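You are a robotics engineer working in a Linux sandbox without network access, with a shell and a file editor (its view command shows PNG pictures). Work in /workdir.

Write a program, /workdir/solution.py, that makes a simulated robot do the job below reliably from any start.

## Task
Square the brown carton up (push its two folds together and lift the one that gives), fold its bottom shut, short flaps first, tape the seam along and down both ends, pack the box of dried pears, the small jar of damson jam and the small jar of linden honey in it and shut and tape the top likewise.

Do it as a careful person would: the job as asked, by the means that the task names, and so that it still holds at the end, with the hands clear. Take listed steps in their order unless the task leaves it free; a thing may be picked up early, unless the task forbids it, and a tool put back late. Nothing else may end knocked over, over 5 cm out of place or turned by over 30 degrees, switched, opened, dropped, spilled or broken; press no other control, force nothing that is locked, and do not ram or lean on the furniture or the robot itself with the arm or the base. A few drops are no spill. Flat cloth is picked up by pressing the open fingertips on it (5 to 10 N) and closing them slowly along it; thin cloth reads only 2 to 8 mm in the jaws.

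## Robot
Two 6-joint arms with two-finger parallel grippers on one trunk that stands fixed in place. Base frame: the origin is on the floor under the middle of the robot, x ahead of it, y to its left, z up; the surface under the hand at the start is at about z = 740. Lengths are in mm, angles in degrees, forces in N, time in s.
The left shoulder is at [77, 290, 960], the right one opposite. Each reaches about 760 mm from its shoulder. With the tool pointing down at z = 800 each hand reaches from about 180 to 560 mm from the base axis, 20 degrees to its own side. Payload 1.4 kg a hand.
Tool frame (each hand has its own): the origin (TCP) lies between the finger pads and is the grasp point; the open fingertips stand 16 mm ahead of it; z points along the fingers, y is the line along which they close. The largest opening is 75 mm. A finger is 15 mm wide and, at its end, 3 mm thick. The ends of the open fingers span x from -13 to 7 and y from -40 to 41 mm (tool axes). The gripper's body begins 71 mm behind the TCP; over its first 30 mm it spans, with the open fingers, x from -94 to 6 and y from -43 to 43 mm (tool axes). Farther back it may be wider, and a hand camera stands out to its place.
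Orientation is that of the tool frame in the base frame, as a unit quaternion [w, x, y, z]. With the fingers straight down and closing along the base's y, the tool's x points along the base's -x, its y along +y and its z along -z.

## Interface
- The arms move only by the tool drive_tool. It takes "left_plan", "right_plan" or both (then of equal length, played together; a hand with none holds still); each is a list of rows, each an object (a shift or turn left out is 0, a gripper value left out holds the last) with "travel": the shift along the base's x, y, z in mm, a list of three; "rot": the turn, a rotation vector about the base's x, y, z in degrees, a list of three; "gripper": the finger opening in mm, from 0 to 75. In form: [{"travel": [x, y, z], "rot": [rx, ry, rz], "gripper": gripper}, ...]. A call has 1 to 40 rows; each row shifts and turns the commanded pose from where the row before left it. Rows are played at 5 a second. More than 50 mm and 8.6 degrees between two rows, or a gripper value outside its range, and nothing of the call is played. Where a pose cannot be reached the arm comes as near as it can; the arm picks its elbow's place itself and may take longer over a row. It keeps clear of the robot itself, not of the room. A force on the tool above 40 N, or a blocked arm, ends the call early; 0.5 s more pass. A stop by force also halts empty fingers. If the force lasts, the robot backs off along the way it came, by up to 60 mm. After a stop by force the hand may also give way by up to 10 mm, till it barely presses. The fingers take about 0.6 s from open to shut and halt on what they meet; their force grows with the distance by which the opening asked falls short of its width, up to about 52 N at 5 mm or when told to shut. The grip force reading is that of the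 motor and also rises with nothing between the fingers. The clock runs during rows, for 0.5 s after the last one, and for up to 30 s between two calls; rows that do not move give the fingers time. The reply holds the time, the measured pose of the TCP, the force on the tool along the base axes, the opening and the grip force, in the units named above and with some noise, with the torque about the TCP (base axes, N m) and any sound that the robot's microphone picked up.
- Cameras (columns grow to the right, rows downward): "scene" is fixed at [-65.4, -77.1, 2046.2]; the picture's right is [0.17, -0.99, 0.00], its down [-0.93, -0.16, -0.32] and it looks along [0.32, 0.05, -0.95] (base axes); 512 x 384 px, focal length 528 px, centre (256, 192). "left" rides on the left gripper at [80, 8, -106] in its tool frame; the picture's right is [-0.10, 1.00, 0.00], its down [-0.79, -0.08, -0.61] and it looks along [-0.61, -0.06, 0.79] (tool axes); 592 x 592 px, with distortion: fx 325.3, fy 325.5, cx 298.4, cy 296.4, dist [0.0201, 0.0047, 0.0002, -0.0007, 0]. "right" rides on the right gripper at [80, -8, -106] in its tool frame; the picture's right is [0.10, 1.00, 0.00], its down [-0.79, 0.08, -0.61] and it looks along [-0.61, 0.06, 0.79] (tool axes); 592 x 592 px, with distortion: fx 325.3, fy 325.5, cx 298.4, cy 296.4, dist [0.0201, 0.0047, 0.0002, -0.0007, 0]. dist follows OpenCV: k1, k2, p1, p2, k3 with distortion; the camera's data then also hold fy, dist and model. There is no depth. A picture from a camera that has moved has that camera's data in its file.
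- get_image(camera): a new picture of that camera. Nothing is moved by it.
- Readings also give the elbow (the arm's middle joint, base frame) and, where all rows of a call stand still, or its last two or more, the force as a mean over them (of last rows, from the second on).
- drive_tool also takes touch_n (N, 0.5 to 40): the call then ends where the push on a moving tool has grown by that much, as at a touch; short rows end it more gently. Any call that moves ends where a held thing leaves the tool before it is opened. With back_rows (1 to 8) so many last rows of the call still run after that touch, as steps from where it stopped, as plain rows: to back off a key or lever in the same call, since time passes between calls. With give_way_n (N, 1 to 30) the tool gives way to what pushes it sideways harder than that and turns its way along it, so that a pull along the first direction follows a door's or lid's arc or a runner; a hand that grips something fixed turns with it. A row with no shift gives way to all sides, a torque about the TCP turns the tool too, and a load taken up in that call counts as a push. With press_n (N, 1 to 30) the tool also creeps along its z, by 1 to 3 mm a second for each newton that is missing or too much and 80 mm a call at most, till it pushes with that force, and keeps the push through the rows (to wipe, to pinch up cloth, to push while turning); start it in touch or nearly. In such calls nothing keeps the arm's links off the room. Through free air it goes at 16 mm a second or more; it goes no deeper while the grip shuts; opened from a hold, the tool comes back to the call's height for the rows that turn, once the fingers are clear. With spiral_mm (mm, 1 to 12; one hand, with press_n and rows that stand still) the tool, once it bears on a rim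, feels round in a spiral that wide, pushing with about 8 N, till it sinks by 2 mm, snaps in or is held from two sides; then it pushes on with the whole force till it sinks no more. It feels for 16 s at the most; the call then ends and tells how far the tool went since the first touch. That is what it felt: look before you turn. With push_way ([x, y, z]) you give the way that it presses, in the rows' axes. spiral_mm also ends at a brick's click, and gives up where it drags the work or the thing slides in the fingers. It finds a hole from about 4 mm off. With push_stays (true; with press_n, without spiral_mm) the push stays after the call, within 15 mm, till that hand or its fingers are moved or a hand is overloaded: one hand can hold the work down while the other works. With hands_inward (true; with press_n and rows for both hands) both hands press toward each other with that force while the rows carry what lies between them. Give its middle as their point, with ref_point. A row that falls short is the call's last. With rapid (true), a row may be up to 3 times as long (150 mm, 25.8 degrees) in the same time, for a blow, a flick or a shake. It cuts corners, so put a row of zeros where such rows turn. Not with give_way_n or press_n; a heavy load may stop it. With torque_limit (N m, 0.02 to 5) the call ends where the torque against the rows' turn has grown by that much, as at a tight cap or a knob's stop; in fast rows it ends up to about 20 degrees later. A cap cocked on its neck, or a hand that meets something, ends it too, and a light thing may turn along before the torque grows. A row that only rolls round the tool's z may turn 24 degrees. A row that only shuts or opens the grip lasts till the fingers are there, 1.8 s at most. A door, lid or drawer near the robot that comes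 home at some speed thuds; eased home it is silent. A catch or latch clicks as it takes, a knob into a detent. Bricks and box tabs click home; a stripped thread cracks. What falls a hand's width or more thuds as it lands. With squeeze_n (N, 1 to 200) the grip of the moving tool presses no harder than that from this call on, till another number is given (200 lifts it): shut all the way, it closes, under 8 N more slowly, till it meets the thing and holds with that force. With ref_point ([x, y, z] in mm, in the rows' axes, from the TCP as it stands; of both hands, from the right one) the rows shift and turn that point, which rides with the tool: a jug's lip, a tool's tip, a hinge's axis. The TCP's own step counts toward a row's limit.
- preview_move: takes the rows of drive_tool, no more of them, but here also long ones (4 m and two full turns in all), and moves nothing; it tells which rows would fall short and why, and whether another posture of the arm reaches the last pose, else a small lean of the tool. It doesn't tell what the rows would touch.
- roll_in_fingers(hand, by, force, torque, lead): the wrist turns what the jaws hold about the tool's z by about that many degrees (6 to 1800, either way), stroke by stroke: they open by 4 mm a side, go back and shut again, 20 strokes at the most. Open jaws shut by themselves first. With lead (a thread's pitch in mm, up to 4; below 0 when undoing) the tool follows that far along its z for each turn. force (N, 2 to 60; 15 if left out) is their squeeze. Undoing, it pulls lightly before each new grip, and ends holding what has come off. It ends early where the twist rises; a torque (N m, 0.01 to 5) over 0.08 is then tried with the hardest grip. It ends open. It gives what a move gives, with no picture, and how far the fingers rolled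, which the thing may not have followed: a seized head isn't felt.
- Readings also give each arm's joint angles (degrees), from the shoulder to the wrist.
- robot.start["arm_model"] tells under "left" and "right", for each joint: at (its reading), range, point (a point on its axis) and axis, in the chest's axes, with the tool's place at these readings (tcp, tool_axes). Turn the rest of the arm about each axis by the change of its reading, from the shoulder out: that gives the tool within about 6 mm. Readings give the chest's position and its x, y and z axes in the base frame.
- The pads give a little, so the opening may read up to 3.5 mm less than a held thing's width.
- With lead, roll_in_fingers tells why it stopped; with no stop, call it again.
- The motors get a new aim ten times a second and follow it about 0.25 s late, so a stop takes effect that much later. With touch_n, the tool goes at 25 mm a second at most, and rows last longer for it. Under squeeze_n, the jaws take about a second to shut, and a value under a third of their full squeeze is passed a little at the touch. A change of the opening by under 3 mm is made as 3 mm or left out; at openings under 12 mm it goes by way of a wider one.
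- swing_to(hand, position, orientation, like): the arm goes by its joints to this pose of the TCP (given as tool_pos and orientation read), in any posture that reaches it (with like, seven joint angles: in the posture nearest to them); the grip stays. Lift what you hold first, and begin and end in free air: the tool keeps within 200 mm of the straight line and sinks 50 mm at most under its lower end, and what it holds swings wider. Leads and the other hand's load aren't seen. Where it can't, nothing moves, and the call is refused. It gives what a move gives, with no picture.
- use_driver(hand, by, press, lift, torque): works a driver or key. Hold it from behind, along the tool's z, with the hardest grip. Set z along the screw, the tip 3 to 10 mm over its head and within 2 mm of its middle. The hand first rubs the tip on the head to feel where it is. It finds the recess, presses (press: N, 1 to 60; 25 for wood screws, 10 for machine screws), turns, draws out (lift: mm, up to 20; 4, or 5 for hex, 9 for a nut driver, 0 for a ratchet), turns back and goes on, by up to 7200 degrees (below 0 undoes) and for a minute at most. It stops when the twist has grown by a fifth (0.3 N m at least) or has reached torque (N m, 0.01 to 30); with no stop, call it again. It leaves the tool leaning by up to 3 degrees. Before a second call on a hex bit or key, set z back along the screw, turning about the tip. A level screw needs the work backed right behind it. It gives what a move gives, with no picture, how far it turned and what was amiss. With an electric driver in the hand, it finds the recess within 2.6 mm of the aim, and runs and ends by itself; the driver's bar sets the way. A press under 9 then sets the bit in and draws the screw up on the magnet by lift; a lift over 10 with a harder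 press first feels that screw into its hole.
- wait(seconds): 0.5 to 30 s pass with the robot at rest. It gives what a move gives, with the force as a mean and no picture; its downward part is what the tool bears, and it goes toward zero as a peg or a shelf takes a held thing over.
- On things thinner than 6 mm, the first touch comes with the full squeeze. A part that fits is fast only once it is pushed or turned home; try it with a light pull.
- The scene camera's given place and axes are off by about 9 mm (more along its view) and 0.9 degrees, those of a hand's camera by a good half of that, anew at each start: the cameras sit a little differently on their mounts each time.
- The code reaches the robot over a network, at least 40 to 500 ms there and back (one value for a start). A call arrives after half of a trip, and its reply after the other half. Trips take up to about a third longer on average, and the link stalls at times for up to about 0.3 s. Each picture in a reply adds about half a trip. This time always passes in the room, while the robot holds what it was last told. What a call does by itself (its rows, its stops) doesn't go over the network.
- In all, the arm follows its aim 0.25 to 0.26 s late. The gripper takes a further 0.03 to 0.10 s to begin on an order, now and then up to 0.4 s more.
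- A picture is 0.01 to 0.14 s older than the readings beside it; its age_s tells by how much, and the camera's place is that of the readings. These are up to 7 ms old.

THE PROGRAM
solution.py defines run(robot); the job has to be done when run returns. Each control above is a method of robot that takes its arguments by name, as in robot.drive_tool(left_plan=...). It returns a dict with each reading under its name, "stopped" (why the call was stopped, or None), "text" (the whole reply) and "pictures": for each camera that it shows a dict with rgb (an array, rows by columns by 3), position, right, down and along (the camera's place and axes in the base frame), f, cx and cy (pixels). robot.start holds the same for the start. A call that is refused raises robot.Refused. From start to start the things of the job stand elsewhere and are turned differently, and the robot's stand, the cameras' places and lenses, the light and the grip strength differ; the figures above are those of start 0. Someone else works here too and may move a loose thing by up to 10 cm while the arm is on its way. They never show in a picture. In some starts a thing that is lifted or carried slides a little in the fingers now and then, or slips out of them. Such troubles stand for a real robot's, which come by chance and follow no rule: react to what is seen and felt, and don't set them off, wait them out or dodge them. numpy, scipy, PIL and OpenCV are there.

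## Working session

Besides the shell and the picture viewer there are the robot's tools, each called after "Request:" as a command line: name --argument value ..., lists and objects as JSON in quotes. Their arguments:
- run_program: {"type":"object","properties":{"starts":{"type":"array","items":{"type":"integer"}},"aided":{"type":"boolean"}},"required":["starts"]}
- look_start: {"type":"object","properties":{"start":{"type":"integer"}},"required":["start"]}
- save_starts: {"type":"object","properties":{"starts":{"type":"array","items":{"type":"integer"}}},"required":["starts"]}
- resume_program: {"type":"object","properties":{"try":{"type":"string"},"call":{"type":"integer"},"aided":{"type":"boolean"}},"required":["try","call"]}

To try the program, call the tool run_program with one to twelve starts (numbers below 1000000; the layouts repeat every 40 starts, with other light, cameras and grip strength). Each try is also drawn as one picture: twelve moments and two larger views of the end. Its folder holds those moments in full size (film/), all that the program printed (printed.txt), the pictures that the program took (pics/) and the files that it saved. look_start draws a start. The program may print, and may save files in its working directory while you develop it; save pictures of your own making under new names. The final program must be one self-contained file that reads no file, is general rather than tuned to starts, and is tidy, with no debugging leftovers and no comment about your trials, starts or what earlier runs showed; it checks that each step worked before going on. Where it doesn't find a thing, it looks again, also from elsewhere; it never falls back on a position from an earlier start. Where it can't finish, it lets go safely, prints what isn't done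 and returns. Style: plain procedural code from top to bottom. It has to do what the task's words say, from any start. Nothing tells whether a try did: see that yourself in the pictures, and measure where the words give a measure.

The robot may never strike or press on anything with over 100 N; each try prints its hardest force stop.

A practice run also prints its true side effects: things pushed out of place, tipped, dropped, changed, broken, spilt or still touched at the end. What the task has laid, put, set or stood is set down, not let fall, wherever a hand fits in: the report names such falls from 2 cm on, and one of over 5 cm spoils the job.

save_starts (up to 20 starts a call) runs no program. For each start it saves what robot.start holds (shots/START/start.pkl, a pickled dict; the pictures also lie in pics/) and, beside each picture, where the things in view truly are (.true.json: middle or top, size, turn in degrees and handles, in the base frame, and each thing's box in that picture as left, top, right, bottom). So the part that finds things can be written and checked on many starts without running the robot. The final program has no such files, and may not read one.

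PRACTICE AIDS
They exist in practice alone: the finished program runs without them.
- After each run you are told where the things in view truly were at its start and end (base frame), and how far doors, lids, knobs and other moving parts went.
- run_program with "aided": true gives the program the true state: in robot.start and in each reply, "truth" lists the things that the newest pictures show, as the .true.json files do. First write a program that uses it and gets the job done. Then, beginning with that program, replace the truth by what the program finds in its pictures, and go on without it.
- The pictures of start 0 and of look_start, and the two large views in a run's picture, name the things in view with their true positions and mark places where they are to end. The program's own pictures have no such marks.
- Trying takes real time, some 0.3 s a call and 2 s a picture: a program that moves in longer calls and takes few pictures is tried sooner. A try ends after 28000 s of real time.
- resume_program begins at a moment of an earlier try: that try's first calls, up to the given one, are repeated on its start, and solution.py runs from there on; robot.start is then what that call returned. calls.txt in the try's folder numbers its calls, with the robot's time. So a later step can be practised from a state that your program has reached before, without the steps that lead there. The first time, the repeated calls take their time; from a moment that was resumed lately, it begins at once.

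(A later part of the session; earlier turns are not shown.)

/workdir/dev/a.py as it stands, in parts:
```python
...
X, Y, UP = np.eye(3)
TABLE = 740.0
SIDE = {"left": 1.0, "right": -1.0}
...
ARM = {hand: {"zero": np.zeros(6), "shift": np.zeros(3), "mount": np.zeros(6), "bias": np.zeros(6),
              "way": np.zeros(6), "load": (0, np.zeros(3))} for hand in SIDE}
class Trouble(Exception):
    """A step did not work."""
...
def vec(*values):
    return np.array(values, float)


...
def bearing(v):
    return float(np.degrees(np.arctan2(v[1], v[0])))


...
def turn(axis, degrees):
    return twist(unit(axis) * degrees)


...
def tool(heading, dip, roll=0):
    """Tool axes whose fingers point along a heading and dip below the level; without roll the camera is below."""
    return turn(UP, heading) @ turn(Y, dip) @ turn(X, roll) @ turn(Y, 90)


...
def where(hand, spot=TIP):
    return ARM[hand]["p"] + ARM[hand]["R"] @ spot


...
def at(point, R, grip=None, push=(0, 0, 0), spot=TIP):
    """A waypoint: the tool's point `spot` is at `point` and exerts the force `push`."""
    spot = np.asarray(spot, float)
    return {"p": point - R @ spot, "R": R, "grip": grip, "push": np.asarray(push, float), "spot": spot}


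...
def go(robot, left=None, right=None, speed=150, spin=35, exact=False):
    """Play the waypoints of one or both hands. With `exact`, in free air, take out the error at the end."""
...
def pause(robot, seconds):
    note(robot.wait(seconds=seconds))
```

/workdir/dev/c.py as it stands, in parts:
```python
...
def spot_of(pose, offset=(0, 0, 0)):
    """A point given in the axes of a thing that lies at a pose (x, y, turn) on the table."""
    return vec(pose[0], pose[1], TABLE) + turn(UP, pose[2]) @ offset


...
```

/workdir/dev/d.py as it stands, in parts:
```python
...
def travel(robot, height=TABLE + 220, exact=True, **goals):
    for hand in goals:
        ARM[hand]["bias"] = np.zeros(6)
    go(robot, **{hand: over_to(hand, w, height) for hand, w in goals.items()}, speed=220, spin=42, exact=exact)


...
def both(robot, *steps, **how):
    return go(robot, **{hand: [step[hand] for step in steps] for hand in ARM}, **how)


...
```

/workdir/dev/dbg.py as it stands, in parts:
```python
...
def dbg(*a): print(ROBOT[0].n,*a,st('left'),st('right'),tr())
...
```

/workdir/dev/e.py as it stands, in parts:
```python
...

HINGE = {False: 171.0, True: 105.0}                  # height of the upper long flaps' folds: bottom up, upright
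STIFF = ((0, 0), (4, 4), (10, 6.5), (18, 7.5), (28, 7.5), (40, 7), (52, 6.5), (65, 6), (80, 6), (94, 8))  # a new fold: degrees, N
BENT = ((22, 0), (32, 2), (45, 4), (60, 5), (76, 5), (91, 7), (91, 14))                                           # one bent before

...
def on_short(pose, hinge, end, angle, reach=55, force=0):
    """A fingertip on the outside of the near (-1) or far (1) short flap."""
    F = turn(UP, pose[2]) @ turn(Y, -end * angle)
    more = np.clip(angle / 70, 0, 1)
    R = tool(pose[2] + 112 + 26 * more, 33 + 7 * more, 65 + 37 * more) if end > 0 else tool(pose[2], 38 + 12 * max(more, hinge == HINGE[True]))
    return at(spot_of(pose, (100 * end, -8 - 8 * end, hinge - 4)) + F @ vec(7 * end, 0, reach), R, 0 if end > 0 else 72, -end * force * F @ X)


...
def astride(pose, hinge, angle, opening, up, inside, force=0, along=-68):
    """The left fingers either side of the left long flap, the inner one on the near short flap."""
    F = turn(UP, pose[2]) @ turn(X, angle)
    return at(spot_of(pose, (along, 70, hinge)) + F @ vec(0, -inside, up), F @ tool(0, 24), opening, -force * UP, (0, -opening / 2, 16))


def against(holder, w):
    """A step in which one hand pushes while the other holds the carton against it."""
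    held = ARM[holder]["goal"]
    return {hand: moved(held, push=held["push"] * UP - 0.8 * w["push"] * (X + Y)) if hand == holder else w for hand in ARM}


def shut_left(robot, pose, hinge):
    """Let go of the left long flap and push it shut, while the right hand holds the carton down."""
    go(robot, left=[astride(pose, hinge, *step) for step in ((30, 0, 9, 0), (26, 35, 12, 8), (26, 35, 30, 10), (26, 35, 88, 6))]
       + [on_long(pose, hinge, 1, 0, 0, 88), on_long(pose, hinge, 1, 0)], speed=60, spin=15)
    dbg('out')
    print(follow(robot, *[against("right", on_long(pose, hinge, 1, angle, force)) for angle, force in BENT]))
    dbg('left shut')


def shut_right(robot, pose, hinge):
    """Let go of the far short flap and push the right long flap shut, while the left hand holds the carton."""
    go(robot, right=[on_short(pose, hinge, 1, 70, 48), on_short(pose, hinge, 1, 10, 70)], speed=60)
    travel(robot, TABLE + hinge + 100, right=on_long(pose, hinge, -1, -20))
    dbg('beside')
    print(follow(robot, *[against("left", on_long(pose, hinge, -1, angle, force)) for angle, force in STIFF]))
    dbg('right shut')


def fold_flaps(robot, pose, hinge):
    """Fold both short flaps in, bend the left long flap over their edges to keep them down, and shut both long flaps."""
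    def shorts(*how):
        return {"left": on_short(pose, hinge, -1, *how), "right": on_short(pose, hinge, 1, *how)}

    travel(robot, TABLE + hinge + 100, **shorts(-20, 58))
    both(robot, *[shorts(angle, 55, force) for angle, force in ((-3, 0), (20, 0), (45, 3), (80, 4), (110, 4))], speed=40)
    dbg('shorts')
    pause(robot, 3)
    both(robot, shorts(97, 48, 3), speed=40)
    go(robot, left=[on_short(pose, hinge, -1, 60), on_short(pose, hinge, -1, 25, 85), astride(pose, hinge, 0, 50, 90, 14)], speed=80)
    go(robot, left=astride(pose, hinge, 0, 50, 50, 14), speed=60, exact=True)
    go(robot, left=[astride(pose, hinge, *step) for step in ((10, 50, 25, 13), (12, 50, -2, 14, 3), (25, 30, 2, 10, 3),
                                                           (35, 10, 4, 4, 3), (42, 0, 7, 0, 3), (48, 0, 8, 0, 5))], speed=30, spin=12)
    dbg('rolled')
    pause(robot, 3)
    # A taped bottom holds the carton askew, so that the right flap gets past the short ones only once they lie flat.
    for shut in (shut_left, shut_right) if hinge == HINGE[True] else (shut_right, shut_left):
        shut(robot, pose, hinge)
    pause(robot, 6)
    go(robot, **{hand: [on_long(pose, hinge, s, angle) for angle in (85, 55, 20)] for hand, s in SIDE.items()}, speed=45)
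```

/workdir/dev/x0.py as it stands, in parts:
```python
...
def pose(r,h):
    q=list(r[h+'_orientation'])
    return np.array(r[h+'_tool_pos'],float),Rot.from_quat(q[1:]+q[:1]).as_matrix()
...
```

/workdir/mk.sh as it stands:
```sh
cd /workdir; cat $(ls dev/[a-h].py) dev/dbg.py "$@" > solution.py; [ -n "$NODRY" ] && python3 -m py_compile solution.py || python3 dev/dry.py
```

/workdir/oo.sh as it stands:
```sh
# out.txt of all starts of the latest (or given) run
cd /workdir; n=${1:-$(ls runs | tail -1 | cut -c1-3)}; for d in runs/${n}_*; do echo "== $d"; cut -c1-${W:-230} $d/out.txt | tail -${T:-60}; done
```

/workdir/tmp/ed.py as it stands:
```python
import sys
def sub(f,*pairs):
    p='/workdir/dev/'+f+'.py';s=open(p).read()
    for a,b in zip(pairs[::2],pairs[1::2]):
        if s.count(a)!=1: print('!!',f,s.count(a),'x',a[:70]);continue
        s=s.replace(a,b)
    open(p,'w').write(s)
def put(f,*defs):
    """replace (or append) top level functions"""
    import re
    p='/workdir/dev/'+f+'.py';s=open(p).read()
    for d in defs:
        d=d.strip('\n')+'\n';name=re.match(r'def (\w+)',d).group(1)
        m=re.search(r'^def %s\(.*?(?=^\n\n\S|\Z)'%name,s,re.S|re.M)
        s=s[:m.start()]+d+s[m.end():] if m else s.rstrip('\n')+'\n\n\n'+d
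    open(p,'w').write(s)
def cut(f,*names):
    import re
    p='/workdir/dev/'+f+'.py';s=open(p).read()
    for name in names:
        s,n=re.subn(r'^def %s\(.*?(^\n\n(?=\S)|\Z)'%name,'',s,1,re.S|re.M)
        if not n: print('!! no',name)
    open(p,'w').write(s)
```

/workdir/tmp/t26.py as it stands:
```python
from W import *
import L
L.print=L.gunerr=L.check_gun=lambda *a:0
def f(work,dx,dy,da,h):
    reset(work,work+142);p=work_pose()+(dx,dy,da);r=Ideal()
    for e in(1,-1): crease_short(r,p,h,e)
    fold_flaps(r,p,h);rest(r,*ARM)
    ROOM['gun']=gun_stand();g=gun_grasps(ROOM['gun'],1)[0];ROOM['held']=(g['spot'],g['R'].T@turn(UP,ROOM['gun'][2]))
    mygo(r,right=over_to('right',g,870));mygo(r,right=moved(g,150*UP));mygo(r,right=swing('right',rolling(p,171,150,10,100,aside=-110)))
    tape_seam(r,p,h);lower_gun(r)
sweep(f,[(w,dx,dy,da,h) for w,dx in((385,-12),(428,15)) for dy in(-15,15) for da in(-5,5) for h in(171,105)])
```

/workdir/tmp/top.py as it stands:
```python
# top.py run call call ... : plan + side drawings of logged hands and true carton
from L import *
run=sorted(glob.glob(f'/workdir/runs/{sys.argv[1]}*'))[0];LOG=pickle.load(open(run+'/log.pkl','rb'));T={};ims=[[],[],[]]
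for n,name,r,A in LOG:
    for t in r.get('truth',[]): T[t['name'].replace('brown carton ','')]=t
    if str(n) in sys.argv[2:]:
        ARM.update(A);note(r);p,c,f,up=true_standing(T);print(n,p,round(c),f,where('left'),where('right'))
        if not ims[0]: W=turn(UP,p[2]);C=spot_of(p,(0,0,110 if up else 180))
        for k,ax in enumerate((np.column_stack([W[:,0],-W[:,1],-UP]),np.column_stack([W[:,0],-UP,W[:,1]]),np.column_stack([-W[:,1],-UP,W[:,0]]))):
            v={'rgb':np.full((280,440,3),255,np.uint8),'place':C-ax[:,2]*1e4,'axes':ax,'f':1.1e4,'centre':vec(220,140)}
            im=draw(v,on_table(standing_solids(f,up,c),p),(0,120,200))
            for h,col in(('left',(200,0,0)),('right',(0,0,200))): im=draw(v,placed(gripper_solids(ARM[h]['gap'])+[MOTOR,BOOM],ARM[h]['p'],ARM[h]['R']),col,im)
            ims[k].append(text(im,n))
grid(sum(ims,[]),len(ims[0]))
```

Request:
resume_program --try "072_start4" --call 510 --aided true

```text
start 4: the program ran to its end; ended at 1113 s after 39 calls; force stops 0; side effects: none; picture: runs/073_start4/film.png
truly, at the start (base frame, mm): brown carton middle [523.0, -143.0, 742.0], turned -105.0 degrees; box of dried pears middle [673.0, 13.0, 770.0], turned -91.0 degrees; brown carton inside top [480.0, -131.0, 813.0], turned -105.0 degrees; small jar of damson jam middle [579.0, 44.0, 776.0], turned 55.0 degrees; small jar of linden honey middle [430.0, 24.0, 776.0], turned -134.0 degrees; brown carton back bottom flap middle [404.0, -256.0, 751.0], turned to 0.0 degrees (shut 90.0, open 0.0); brown carton front bottom flap middle [440.0, -121.0, 742.0], turned to 0.0 degrees (shut 90.0, open 0.0); brown carton left bottom flap middle [451.0, -93.0, 748.0], turned to 0.0 degrees (shut 90.0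, open 0.0); brown carton right bottom flap middle [400.0, -286.0, 744.0], turned to -0.0 degrees (shut 90.0, open 0.0); brown carton back wall middle [487.0, -278.0, 751.0], turned to 178.0 degrees (shut 90.0, open 0.0); brown carton left wall middle [531.0, -114.0, 748.0], turned to 2.0 degrees (shut 90.0, open 0.0); folded green t-shirt middle [527.0, 640.0, 771.0], turned -89.0 degrees; brown carton back top flap middle [571.0, -300.0, 751.0], turned to 0.0 degrees (shut 90.0, open 0.0); brown carton left top flap middle [611.0, -135.0, 748.0], turned to 0.0 degrees (shut 90.0, open 0.0); brown carton front top flap middle [607.0, -165.0, 742.0], turned to 0.0 degrees (shut 90.0, open 0.0); folded blue t-shirt middle [530.0, 645.0, 750.0], turned -91.0 degrees
truly, at the end (base frame, mm): brown carton middle [477.0, -34.0, 792.0], turned -54.0 degrees; box of dried pears middle [409.0, -84.0, 773.0], turned -144.0 degrees; small jar of linden honey middle [462.0, -134.0, 783.0], turned 29.0 degrees; brown carton back top flap middle [387.0, -108.0, 867.0], turned to 47.8 degrees (shut 90.0, open 0.0); brown carton left top flap middle [384.0, -25.0, 840.0], turned to 88.7 degrees (shut 90.0, open 0.0); brown carton front top flap middle [455.0, -51.0, 865.0], turned to 52.9 degrees (shut 90.0, open 0.0); brown carton left wall middle [361.0, 3.0, 792.0], turned to 87.3 degrees (shut 90.0, open 0.0); brown carton back wall middle [366.0, -124.0, 792.0], turned to 92.7 degrees (shut 90.0, open 0.0); brown carton right top flap middle [460.0, -133.0, 840.0], turned to 88.6 degrees (shut 90.0, open 0.0); brown carton right wall middle [482.0, -161.0, 792.0], turned to 87.3 degrees (shut 90.0, open 0.0); brown carton right bottom flap middle [460.0, -133.0, 745.0],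 turned to 89.7 degrees (shut 90.0, open 0.0); red tape gun middle [444.0, -460.0, 769.0], turned 53.0 degrees
truly, parts that move: brown carton back bottom flap turns from 90 (shut) to 0 (open) degrees: 0 at the start, 0 to 90 on the way, 90 at the end; brown carton front bottom flap turns from 90 (shut) to 0 (open) degrees: 0 at the start, 0 to 90.2 on the way, 90 at the end; brown carton left bottom flap turns from 90 (shut) to 0 (open) degrees: 0 at the start, 0 to 89.9 on the way, 89.7 at the end; brown carton right bottom flap turns from 90 (shut) to 0 (open) degrees: -0 at the start, -0 to 89.9 on the way, 89.7 at the end; brown carton back wall turns from 90 (shut) to 0 (open) degrees: 178 at the start, 92.7 to 178 on the way, 92.7 at the end; brown carton left wall turns from 90 (shut) to 0 (open) degrees: 2 at the start, 2 to 87.3 on the way, 87.3 at the end; brown carton back top flap turns from 90 (shut) to 0 (open) degrees: 0 at the start, -1.6 to 83.9 on the way, 47.8 at the end; brown carton left top flap turns from 90 (shut) to 0 (open) degrees: 0 at the start, -0.7 to 107.8 on the way, 88.7 at the end
```

```bash
cd /workdir && ./oo.sh
```

```text
== runs/073_start4
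resumed 072_start4/mark_y5.pkl
514 shorts L e0,1,2 F1,-1,5 g72 R e6,-3,2 F1,0,6 g0 C[471, -42, 793] y-58 t90 lt107 rt104 lw87
519 rolled L e-1,1,-3 F2,1,5 g3 R e3,-1,-2 F-1,2,0 g0 C[470, -41, 793] y-58 t90 ft45 lt89 rt92 lw87
521 out L e-2,0,4 F1,0,1 g0 R e4,-2,0 F-1,1,0 g0 C[470, -41, 792] y-58 t90 ft23 lt87 rt90 lw87
5.643696022422312
528 left shut L e-4,-1,-4 F-1,-2,14 g0 R e2,-1,1 F4,1,-1 g0 C[470, -41, 792] y-58 t90 ft90 lt90 rt90 lw87
532 beside L e-4,-1,-4 F-1,0,15 g0 R e0,0,0 F-3,-1,-1 g0 C[470, -41, 792] y-58 t90 ft90 lt90 rt90 lw87
5.241157268779284
542 right shut L e2,2,-4 F-4,0,11 g0 R e1,-2,0 F-3,-2,8 g0 C[477, -34, 792] y-54 t90 Kt82 ft90 lt90 rt90 lw87
seen [421.4 -75.9 -53.2] 90 [49.1 97.2 56.9 97.7] true [421.5 -79.  -54. ] 93.03551289874687 [47.8 88.6 52.9 88.7] True
MARK y6 call 549 t=1113 C[477, -34, 792] y-54 t90 Kt47 ft52 lt88 rt88 lw87
END call 549 t=1113 cpu=1
```

Request:
resume_program --try "061_start4" --call 218 --aided true

```text
start 4: the program ran to its end; ended at 522 s after 36 calls; force stops 0; side effects: none; picture: runs/074_start4/film.png
truly, at the start (base frame, mm): brown carton middle [523.0, -143.0, 742.0], turned -105.0 degrees; box of dried pears middle [673.0, 13.0, 770.0], turned -91.0 degrees; brown carton inside top [480.0, -131.0, 813.0], turned -105.0 degrees; small jar of damson jam middle [579.0, 44.0, 776.0], turned 55.0 degrees; small jar of linden honey middle [430.0, 24.0, 776.0], turned -134.0 degrees; brown carton back bottom flap middle [404.0, -256.0, 751.0], turned to 0.0 degrees (shut 90.0, open 0.0); brown carton front bottom flap middle [440.0, -121.0, 742.0], turned to 0.0 degrees (shut 90.0, open 0.0); brown carton left bottom flap middle [451.0, -93.0, 748.0], turned to 0.0 degrees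 (shut 90.0, open 0.0); brown carton right bottom flap middle [400.0, -286.0, 744.0], turned to -0.0 degrees (shut 90.0, open 0.0); brown carton back wall middle [487.0, -278.0, 751.0], turned to 178.0 degrees (shut 90.0, open 0.0); brown carton left wall middle [531.0, -114.0, 748.0], turned to 2.0 degrees (shut 90.0, open 0.0); folded green t-shirt middle [527.0, 640.0, 771.0], turned -89.0 degrees; brown carton back top flap middle [571.0, -300.0, 751.0], turned to 0.0 degrees (shut 90.0, open 0.0); brown carton left top flap middle [611.0, -135.0, 748.0], turned to 0.0 degrees (shut 90.0, open 0.0); brown carton front top flap middle [607.0, -165.0, 742.0], turned to 0.0 degrees (shut 90.0, open 0.0); folded blue t-shirt middle [530.0, 645.0, 750.0], turned -91.0 degrees
truly, at the end (base frame, mm): brown carton middle [403.0, -130.0, 861.0], turned -11.0 degrees; box of dried pears middle [469.0, 293.0, 770.0], turned -101.0 degrees; brown carton inside top [417.0, -59.0, 906.0], turned -11.0 degrees; small jar of damson jam middle [377.0, 249.0, 776.0], turned 72.0 degrees; brown carton front bottom flap middle [403.0, -130.0, 948.0], turned to 0.0 degrees (shut 90.0, open 0.0); brown carton back bottom flap middle [434.0, -4.0, 945.0], turned to 24.5 degrees (shut 90.0, open 0.0); brown carton left bottom flap middle [354.0, -49.0, 916.0], turned to 77.1 degrees (shut 90.0, open 0.0); brown carton back wall middle [437.0, 10.0, 861.0], turned to 92.8 degrees (shut 90.0, open 0.0); brown carton left wall middle [320.0, -41.0, 861.0], turned to 87.2 degrees (shut 90.0, open 0.0); brown carton right bottom flap middle [485.0, -71.0, 909.0], turned to 88.0 degrees (shut 90.0, open 0.0); brown carton right wall middle [520.0, -79.0, 861.0], turned to 87.2 degrees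 (shut 90.0, open 0.0); brown carton back top flap middle [437.0, 10.0, 775.0], turned to 0.8 degrees (shut 90.0, open 0.0); brown carton front top flap middle [404.0, -129.0, 775.0], turned to 1.4 degrees (shut 90.0, open 0.0); brown carton left top flap middle [321.0, -41.0, 779.0], turned to 1.3 degrees (shut 90.0, open 0.0); brown carton right top flap middle [520.0, -79.0, 779.0], turned to -0.0 degrees (shut 90.0, open 0.0)
truly, parts that move: brown carton back bottom flap turns from 90 (shut) to 0 (open) degrees: 0 at the start, -4.7 to 48 on the way, 24.5 at the end; brown carton front bottom flap turns from 90 (shut) to 0 (open) degrees: 0 at the start, -1.5 to 13.8 on the way, 0 at the end; brown carton left bottom flap turns from 90 (shut) to 0 (open) degrees: 0 at the start, -0.5 to 115.4 on the way, 77.1 at the end; brown carton right bottom flap turns from 90 (shut) to 0 (open) degrees: -0 at the start, -0 to 106.8 on the way, 88 at the end; brown carton back wall turns from 90 (shut) to 0 (open) degrees: 178 at the start, 45 to 178 on the way, 92.8 at the end; brown carton left wall turns from 90 (shut) to 0 (open) degrees: 2 at the start, 2 to 135 on the way, 87.2 at the end; brown carton back top flap turns from 90 (shut) to 0 (open) degrees: 0 at the start, -2.5 to 5 on the way, 0.8 at the end; brown carton left top flap turns from 90 (shut) to 0 (open) degrees: 0 at the start, 0 to 2.6 on the way, 1.3 at the end
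```

```bash
cd /workdir; ./oo.sh
```

```text
== runs/074_start4
resumed 061_start4/mark_u4.pkl
220 shorts L e-2,3,1 F2,-1,6 g72 R e3,-3,3 F0,-1,7 g0 C[367, -109, 861] y-54 t90 lb112 rb106 lw87
225 rolled L e-1,1,0 F1,0,6 g3 R e-1,-1,-2 F-2,2,2 g0 C[367, -112, 861] y-53 t90 Kb46 lb88 rb97 lw87
229 beside L e-2,1,-1 F0,1,7 g3 R e0,0,2 F-1,-1,1 g0 C[367, -112, 861] y-53 t90 Kb47 lb88 rb89 lw87
19.781532009585305
239 right shut L e5,15,-1 F4,5,5 g4 R e-17,-9,-5 F-3,-5,8 g0 C[398, -106, 861] y-44 t90 Kb48 lb89 rb88 Kt4 lw87
240 out L e0,2,5 F0,0,1 g0 R e8,-1,3 F0,-1,1 g0 C[422, -100, 861] y-31 t90 Kb20 lb74 rb87 lw87
24.375327424357142
247 left shut L e13,18,10 F0,13,20 g0 R e-3,-21,-5 F-3,-10,2 g0 C[416, -129, 861] y-7 t90 Kb25 lb77 rb88 ft3 lw87
seen [414.2 -55.1 -12.6] 79 [68.3 94.2 26.5 57. ] true [420. -60. -11.] 87.34958086524301 [ 0.  88.  24.5 77.1] False
MARK w call 254 t=522 C[403, -130, 861] y-11 t90 Kb24 lb77 rb88 lw87
END call 254 t=522 cpu=1
```

```bash
cd /workdir; cat lg.py; python3 lg.py 074 228 240; cd tmp; python3 top.py 074 229 233 236 239
```

```text
# lg.py run first last [hands]: compact log
import sys;sys.path.insert(0,'/workdir/tmp')
from L import *
L=pickle.load(open(sorted(glob.glob(f'/workdir/runs/{sys.argv[1]}*'))[0]+'/log.pkl','rb'))
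for n,name,r,A in L:
    if int(sys.argv[2])<=n<=int(sys.argv[3]):
        o=[str(n)]
        if 'time_s' in r:
            o.append('t%d'%r['time_s']);ARM.update(A);note(r)
            for h in ARM:
                if len(sys.argv)>4 and h[0] not in sys.argv[4]: continue
                a=ARM[h];g=a['goal'];f=lambda v:'('+','.join('%d'%round(x) for x in v)+')'
                o.append('%s %s e%s F%s g%d'%(h[0].upper(),f(where(h,g['spot'])),f(where(h,g['spot'])-g['p']-g['R']@g['spot']),f(a['force']),a['gap']))
        else: o.append('pic')
        for t in r.get('truth',[]):
            if t['name']=='brown carton': o.append('C%s %d t%s'%([int(x) for x in t['centre']],t['yaw'],t.get('tilt')))
        print(*o)
228 t473 L (439,24,916) e(-1,1,0) F(1,1,7) g3 R (373,-155,963) e(1,-3,3) F(3,0,1) g0 C[367, -112, 861] -53 t90
229 t474 L (439,24,915) e(-2,1,-1) F(0,1,7) g3 R (372,-152,962) e(0,0,2) F(-1,-1,1) g0 C[367, -112, 861] -53 t90
230 t475 L (439,24,915) e(-1,1,-1) F(1,1,7) g3 R (387,-142,966) e(1,-1,0) F(-4,-1,-2) g0 C[367, -112, 861] -53 t90
231 t477 L (439,24,917) e(-1,1,0) F(2,2,6) g3 R (396,-136,967) e(7,3,0) F(-5,-4,-2) g0 C[369, -113, 862] -52 t90
232 t478 L (439,24,917) e(-1,1,1) F(4,4,8) g3 R (403,-133,967) e(9,2,1) F(-4,-4,-2) g0 C[373, -114, 862] -51 t90
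233 t479 L (439,24,917) e(-1,2,1) F(5,5,6) g3 R (406,-131,966) e(6,-1,0) F(-2,-4,5) g0 C[374, -114, 862] -51 t90
234 t480 L (439,24,917) e(-1,1,0) F(3,4,6) g3 R (403,-128,959) e(-5,-3,-4) F(-2,-5,4) g0 C[374, -114, 862] -51 t90
235 t481 L (439,25,917) e(-1,2,1) F(4,4,6) g3 R (400,-126,951) e(-16,-7,-7) F(-3,-6,5) g0 C[375, -114, 862] -50 t90
236 t482 L (441,28,916) e(1,5,0) F(2,4,7) g3 R (404,-123,942) e(-19,-9,-9) F(-2,-6,5) g0 C[382, -112, 861] -48 t90
237 t483 L (444,35,916) e(4,12,0) F(3,3,4) g3 R (412,-117,933) e(-16,-7,-7) F(-2,-5,6) g0 C[394, -108, 861] -45 t90
238 t485 L (445,37,917) e(4,14,0) F(3,3,5) g3 R (413,-118,919) e(-17,-10,-8) F(-3,-5,4) g0 C[397, -107, 861] -44 t90
239 t486 L (445,38,916) e(5,15,-1) F(4,5,5) g3 R (414,-117,911) e(-17,-9,-5) F(-3,-5,8) g0 C[398, -106, 861] -44 t90
240 t494 L (461,21,971) e(0,2,5) F(0,0,1) g0 R (438,-109,919) e(8,-1,3) F(0,-1,1) g0 C[422, -100, 861] -31 t90
229 [426.5 -72.  -53. ] 87 [-1.4 89.5 47.4 88.9] [438.6  24.1 915.4] [ 371.6 -152.   961.9]
233 [431.5 -71.  -51. ] 88 [13.6 88.6 47.6 88.9] [439.1  24.5 916.9] [ 406.3 -131.1  966. ]
236 [437.5 -66.5 -48. ] 87 [12.2 88.6 47.9 88.9] [440.8  28.4 916.5] [ 404.1 -122.5  942. ]
239 [450.  -56.5 -44. ] 88 [ 1.5 88.6 48.  89. ] [444.9  37.7 915.6] [ 413.7 -116.6  910.6]
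```

View /workdir/tmp/m.png

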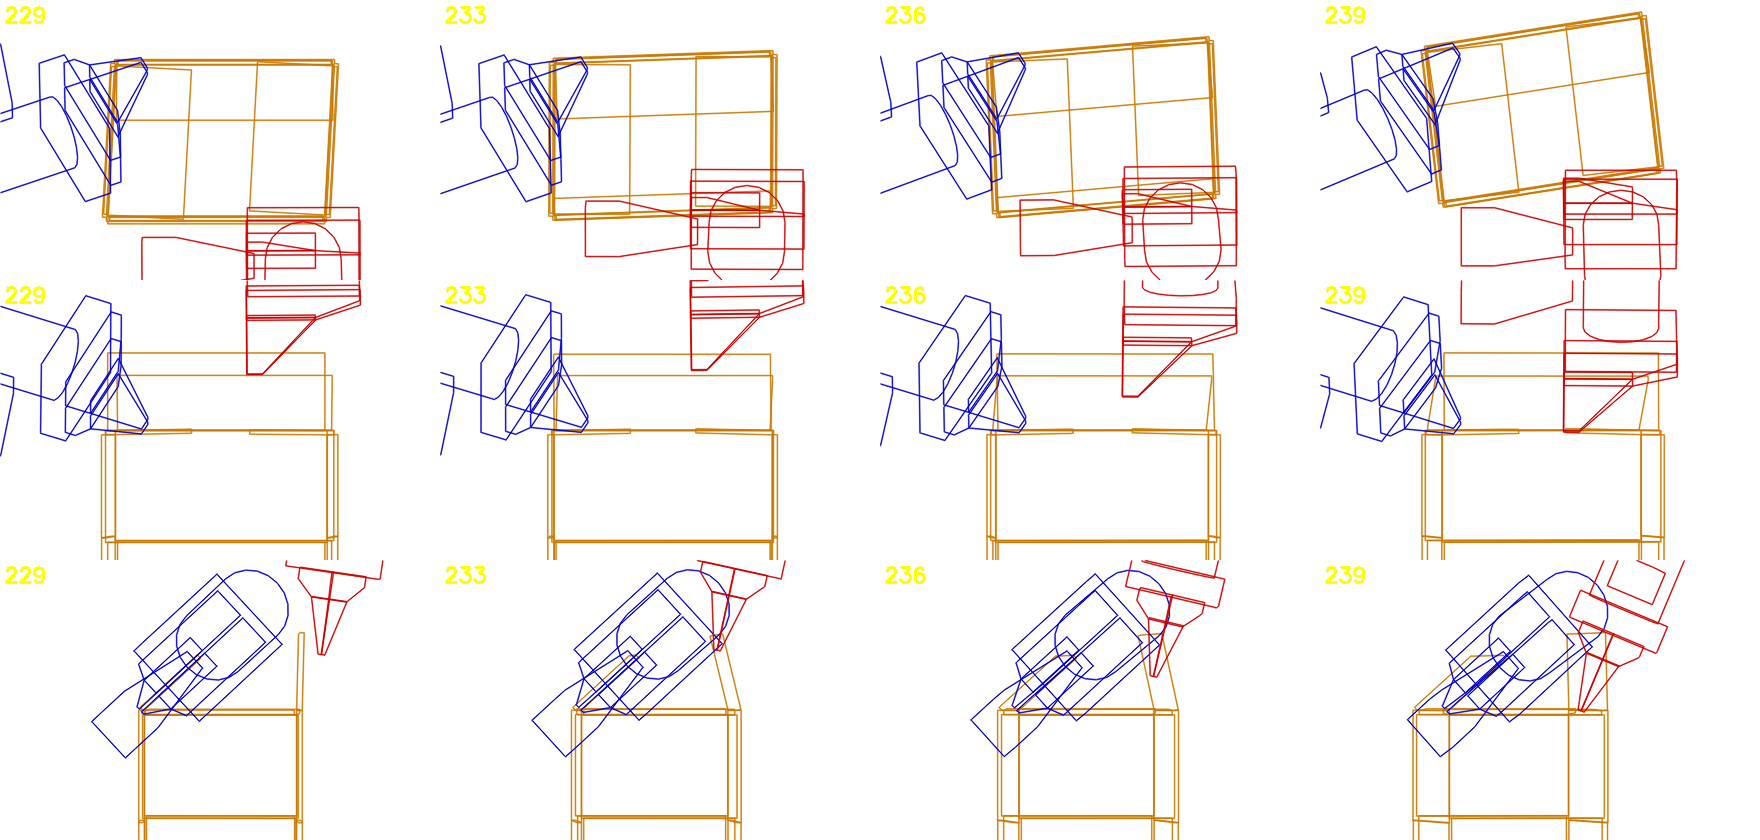

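```bash
cd /workdir/tmp && cat > e1.py <<'E'
from ed import *
import re
cut('e','shut_left','shut_right');cut('a','follow')
s=open('../dev/e.py').read();s=re.sub(r'^(STIFF|BENT) = .*\n','',s,flags=re.M);open('../dev/e.py','w').write(s)
put('e','''
def on_long(pose, hinge, side, along, angle, force=0, reach=None):
    """A fingertip on the outside of the left (1) or right (-1) long flap."""
    F = turn(UP, pose[2]) @ turn(X, side * angle)
    R = tool(pose[2] - 28, 54 if hinge == HINGE[True] else 38, -20) if side > 0 else tool(pose[2] + 90, 82 - max(angle, 0) / 5, 90)
    tip = vec(0, 8 * side, reach or np.interp(angle, (50, 90), (56, 50)))
    return at(spot_of(pose, (along, 70 * side, hinge)) + F @ tip, R, 0, -side * force * F @ Y)
''','''
def fold_flaps(robot, pose, hinge):
    """Fold both short flaps in, bend the left long flap over their edges to keep them down, and shut both long flaps."""
    def shorts(*how):
        return {"left": on_short(pose, hinge, -1, *how), "right": on_short(pose, hinge, 1, *how)}

    travel(robot, TABLE + hinge + 100, **shorts(-20, 58))
    both(robot, *[shorts(angle, 55, force) for angle, force in ((-3, 0), (20, 0), (45, 3), (80, 4), (110, 4))], speed=40)
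    dbg('shorts')
    pause(robot, 3)
    both(robot, shorts(97, 48, 3), speed=40)
    go(robot, left=[on_short(pose, hinge, -1, 60), on_short(pose, hinge, -1, 25, 85), astride(pose, hinge, 0, 50, 90, 14)], speed=80)
    go(robot, left=astride(pose, hinge, 0, 50, 50, 14), speed=60, exact=True)
    go(robot, left=[astride(pose, hinge, *step) for step in ((10, 50, 25, 13), (12, 50, -2, 14, 3), (25, 30, 2, 10, 3), (35, 10, 4, 4, 3),
                                                           (42, 0, 7, 0, 3), (48, 0, 8, 0, 4))], speed=30, spin=12)
    dbg('rolled')
    pause(robot, 3)
    # A taped bottom holds the carton askew, so that the right flap gets past the short ones only once they lie flat.
    for shut in (shut_left, shut_right) if hinge == HINGE[True] else (shut_right, shut_left):
        shut(robot, pose, hinge)
    pause(robot, 6)
    go(robot, **{hand: [on_long(pose, hinge, s, ALONG[s], angle) for angle in (85, 55, 20)] for hand, s in SIDE.items()}, speed=45)
''')
sub('e','def fold_flaps(','''def push_long(robot, pose, hinge, side, along, angle, end):
    """Push a long flap on from an angle, never far ahead of where it has got to, and the harder the more it lags."""
    hand, holder = tuple(ARM)[::side]
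    force = 2
    for _ in range(16):
        aim = min(angle + 14, end + 8)
        both(robot, against(holder, on_long(pose, hinge, side, along, aim, force)), speed=40)
        _, out, up = turn(UP, -pose[2]) @ (where(hand) - spot_of(pose, (0, 70 * side, hinge)))
        reached = bearing((up, -side * out)) + 8
        dbg('push',round(aim),round(reached),round(force,1))
        if reached > end:
            return
        angle, force = max(angle, reached), np.clip(force + 0.2 * (aim - reached), 0, 12)
    raise Trouble("a long flap did not fold")


def shut_left(robot, pose, hinge):
    """Let go of the left long flap and push it shut, while the right hand holds the carton down."""
    go(robot, left=[astride(pose, hinge, *step) for step in ((30, 0, 9, 0), (26, 35, 12, 8), (26, 35, 30, 10), (26, 35, 88, 6))]
       + [on_long(pose, hinge, 1, ALONG[1], 0, 0, reach) for reach in (88, 56)], speed=60, spin=15)
    dbg('out')
    push_long(robot, pose, hinge, 1, ALONG[1], 20, 82)
    both(robot, against("right", on_long(pose, hinge, 1, ALONG[1], 92, 15 if hinge == HINGE[True] else 9)), speed=40)
    dbg('left shut')


def shut_right(robot, pose, hinge):
    """Let go of the far short flap and push the right long flap shut; on the empty carton, at first across from the left hand."""
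    go(robot, right=[on_short(pose, hinge, 1, 70, 48), on_short(pose, hinge, 1, 10, 70)], speed=60)
    packed = hinge == HINGE[True]
    travel(robot, TABLE + hinge + 100, right=on_long(pose, hinge, -1, ALONG[-1] if packed else -35, -20))
    dbg('beside')
    if not packed:
        go(robot, left=astride(pose, hinge, 40, 0, 8, 0, 5), spin=12)
        push_long(robot, pose, hinge, -1, -35, -8, 58)
        go(robot, right=[on_long(pose, hinge, -1, *step) for step in ((-35, 50), (-35, 12), (ALONG[-1], 12))], speed=50)
    push_long(robot, pose, hinge, -1, ALONG[-1], -8 if packed else 30, 82)
    both(robot, against("left", on_long(pose, hinge, -1, ALONG[-1], 94, 10)), speed=40)
    dbg('right shut')


def fold_flaps(''','''bottom up, upright
''','''bottom up, upright
ALONG = {1: -52, -1: 30}                             # where along the seam the hands hold the left and right long flap shut
''')
E
python3 e1.py; python3 t26.py | grep -E "shut|fold|push"; cd ..; M=u4 ./mk.sh dev/x.py
```

```text
fold_flaps:153 [ 20  24 208 238 109]
fold_flaps:154 [ 23  29  75 111  81]
fold_flaps:157 [ 35  31  78 115  83]
fold_flaps:158 [ 34  31  87 127  86]
fold_flaps:159 [ 34  31 123 198  86]
fold_flaps:160 [ 12  31 115 159  86]
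shut_right:135 [ 22  26  87 115  90]
shut_right:137 [ 22   8  50  87 140]
shut_right:140 [ 23   8  50  87 207]
push_long:113 [23  9 33 47 86]
shut_right:142 [ 24  10  48  49 207]
shut_right:144 [ 24  23  37  57 173]
shut_left:125 [ 9 23 24 69 86] hh(428, 15, 15, 5, 171)
shut_left:129 [42 23 50 78 86]
fold_flaps:168 [ 26  21  36  55 174]
dry left [  8. -14.  76. -52.  42. -49.] [ 45.  23. 148.  78.  99.  46.] t=68
dry right [-6. -3. 75. 26. 34. 14.] [ 26.  39. 110.  81.  84.  79.] t=68
```

```bash
cd /workdir && for d in $(ls runs | awk -F_ '{c[$1]++; n[$1]=n[$1]" "$0} END{for(k in c) if(c[k]>1) print n[k]}') 072_start4 073_start4 074_start4; do echo $d $(stat -c %y runs/$d/solution.py | cut -c12-19) $(stat -c %w runs/$d/out.txt 2>/dev/null| cut -c12-19) $(stat -c %y runs/$d/film.png | cut -c12-19) $(tail -1 runs/$d/out.txt 2>/dev/null); done | sort; nproc; free -g | head -2; df -h /workdir | tail -1; du -sh runs
```

```text
005_start1 05:38:44 00:00:00
005_start24 05:38:44 00:00:00
043_start1 07:12:28 00:00:00
043_start24 07:12:27 00:00:00
043_start41 07:12:28 00:00:00
044_start25 07:50:59 07:51:31 00:00:00 END call 36 t=48 cpu=6
044_start26 07:50:58 07:51:34 00:00:00 END call 38 t=56 cpu=6
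044_start36 07:50:59 07:51:32 00:00:00 END call 40 t=54 cpu=6
044_start4 07:50:58 07:51:34 00:00:00 END call 37 t=55 cpu=7
045_start0 08:07:49 08:09:34 00:00:00 END call 125 t=230 cpu=30
045_start25 08:07:50 08:09:28 00:00:00 END call 134 t=203 cpu=23
045_start36 08:07:49 08:09:32 00:00:00 END call 156 t=231 cpu=25
045_start4 08:07:50 08:09:03 00:00:00 END call 43 t=71 cpu=21
047_start25 08:23:10 08:24:31 00:00:00 END call 88 t=146 cpu=23
047_start4 08:23:09 08:24:32 00:00:00 END call 113 t=211 cpu=25
072_start4 13:42:16 13:43:38 00:00:00 END call 580 t=1184 cpu=7
073_start4 13:58:43 14:02:49 00:00:00 END call 549 t=1113 cpu=1
074_start4 14:07:20 14:12:13 00:00:00 END call 254 t=522 cpu=1
2
               total        used        free      shared  buff/cache   available
Mem:               3           0           3           0           0           3
/dev/vda        252G  2.9G   79G   4% /
1.1G	runs
```

```bash
cd /workdir; ls runs | tail -2; grep -c push_long solution.py; sed -i 's/^STOP=1/STOP=0/; s/^    if n<=.y2.:/    return\n&/' dev/x.py; M=u4 ./mk.sh dev/x.py
```

```text
073_start4
074_start4
4
dry left [  5. -14.  52. -52.  22. -78.] [ 45.  50. 148.  81.  99.  46.] t=239
dry right [-40. -38.  44. -65.   6. -90.] [ 86.  69. 146.  81. 137.  87.] t=239
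```

Request:
resume_program --try "061_start4" --call 218 --aided true

```text
start 4: the program ran to its end; ended at 720 s after 132 calls; force stops 0; side effects: none; picture: runs/075_start4/film.png
truly, at the start (base frame, mm): brown carton middle [523.0, -143.0, 742.0], turned -105.0 degrees; box of dried pears middle [673.0, 13.0, 770.0], turned -91.0 degrees; brown carton inside top [480.0, -131.0, 813.0], turned -105.0 degrees; small jar of damson jam middle [579.0, 44.0, 776.0], turned 55.0 degrees; small jar of linden honey middle [430.0, 24.0, 776.0], turned -134.0 degrees; brown carton back bottom flap middle [404.0, -256.0, 751.0], turned to 0.0 degrees (shut 90.0, open 0.0); brown carton front bottom flap middle [440.0, -121.0, 742.0], turned to 0.0 degrees (shut 90.0, open 0.0); brown carton left bottom flap middle [451.0, -93.0, 748.0], turned to 0.0 degrees (shut 90.0, open 0.0); brown carton right bottom flap middle [400.0, -286.0, 744.0], turned to -0.0 degrees (shut 90.0, open 0.0); brown carton back wall middle [487.0, -278.0, 751.0], turned to 178.0 degrees (shut 90.0, open 0.0); brown carton left wall middle [531.0, -114.0, 748.0], turned to 2.0 degrees (shut 90.0, open 0.0); folded green t-shirt middle [527.0, 640.0, 771.0], turned -89.0 degrees; brown carton back top flap middle [571.0, -300.0, 751.0], turned to 0.0 degrees (shut 90.0, open 0.0); brown carton left top flap middle [611.0, -135.0, 748.0], turned to 0.0 degrees (shut 90.0, open 0.0); brown carton front top flap middle [607.0, -165.0, 742.0], turned to 0.0 degrees (shut 90.0, open 0.0); folded blue t-shirt middle [530.0, 645.0, 750.0], turned -91.0 degrees
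truly, at the end (base frame, mm): brown carton middle [350.0, -58.0, 861.0], turned -89.0 degrees; box of dried pears middle [469.0, 293.0, 770.0], turned -101.0 degrees; brown carton inside top [421.0, -57.0, 906.0], turned -89.0 degrees; small jar of damson jam middle [377.0, 249.0, 776.0], turned 72.0 degrees; small jar of linden honey middle [377.0, 328.0, 776.0], turned -93.0 degrees; brown carton left bottom flap middle [419.0, 6.0, 908.0], turned to 89.9 degrees (shut 90.0, open 0.0); brown carton front bottom flap middle [385.0, -58.0, 912.0], turned to 90.3 degrees (shut 90.0, open 0.0); brown carton right bottom flap middle [424.0, -127.0, 908.0], turned to 89.9 degrees (shut 90.0, open 0.0); brown carton left wall middle [420.0, 41.0, 861.0], turned to 87.2 degrees (shut 90.0, open 0.0); brown carton back bottom flap middle [458.0, -63.0, 912.0], turned to 89.7 degrees (shut 90.0, open 0.0); brown carton right wall middle [423.0, -162.0, 861.0], turned to 87.2 degrees (shut 90.0, open 0.0); brown carton back wall middle [493.0, -63.0, 861.0], turned to 92.8 degrees (shut 90.0, open 0.0); brown carton left top flap middle [420.0, 41.0, 779.0], turned to 1.2 degrees (shut 90.0, open 0.0); brown carton front top flap middle [350.0, -58.0, 775.0], turned to 1.0 degrees (shut 90.0, open 0.0); brown carton right top flap middle [423.0, -162.0, 779.0], turned to -0.0 degrees (shut 90.0, open 0.0)
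truly, parts that move: brown carton back bottom flap turns from 90 (shut) to 0 (open) degrees: 0 at the start, -1.5 to 90.3 on the way, 89.7 at the end; brown carton front bottom flap turns from 90 (shut) to 0 (open) degrees: 0 at the start, -1.5 to 90.4 on the way, 90.3 at the end; brown carton left bottom flap turns from 90 (shut) to 0 (open) degrees: 0 at the start, 0 to 113.3 on the way, 89.9 at the end; brown carton right bottom flap turns from 90 (shut) to 0 (open) degrees: -0 at the start, -0 to 106.9 on the way, 89.9 at the end; brown carton back wall turns from 90 (shut) to 0 (open) degrees: 178 at the start, 92.6 to 178 on the way, 92.8 at the end; brown carton left wall turns from 90 (shut) to 0 (open) degrees: 2 at the start, 2 to 87.4 on the way, 87.2 at the end; brown carton back top flap turns from 90 (shut) to 0 (open) degrees: 0 at the start, -0.8 to 2.4 on the way, 0 at the end; brown carton left top flap turns from 90 (shut) to 0 (open) degrees: 0 at the start, 0 to 1.3 on the way, 1.2 at the end
```

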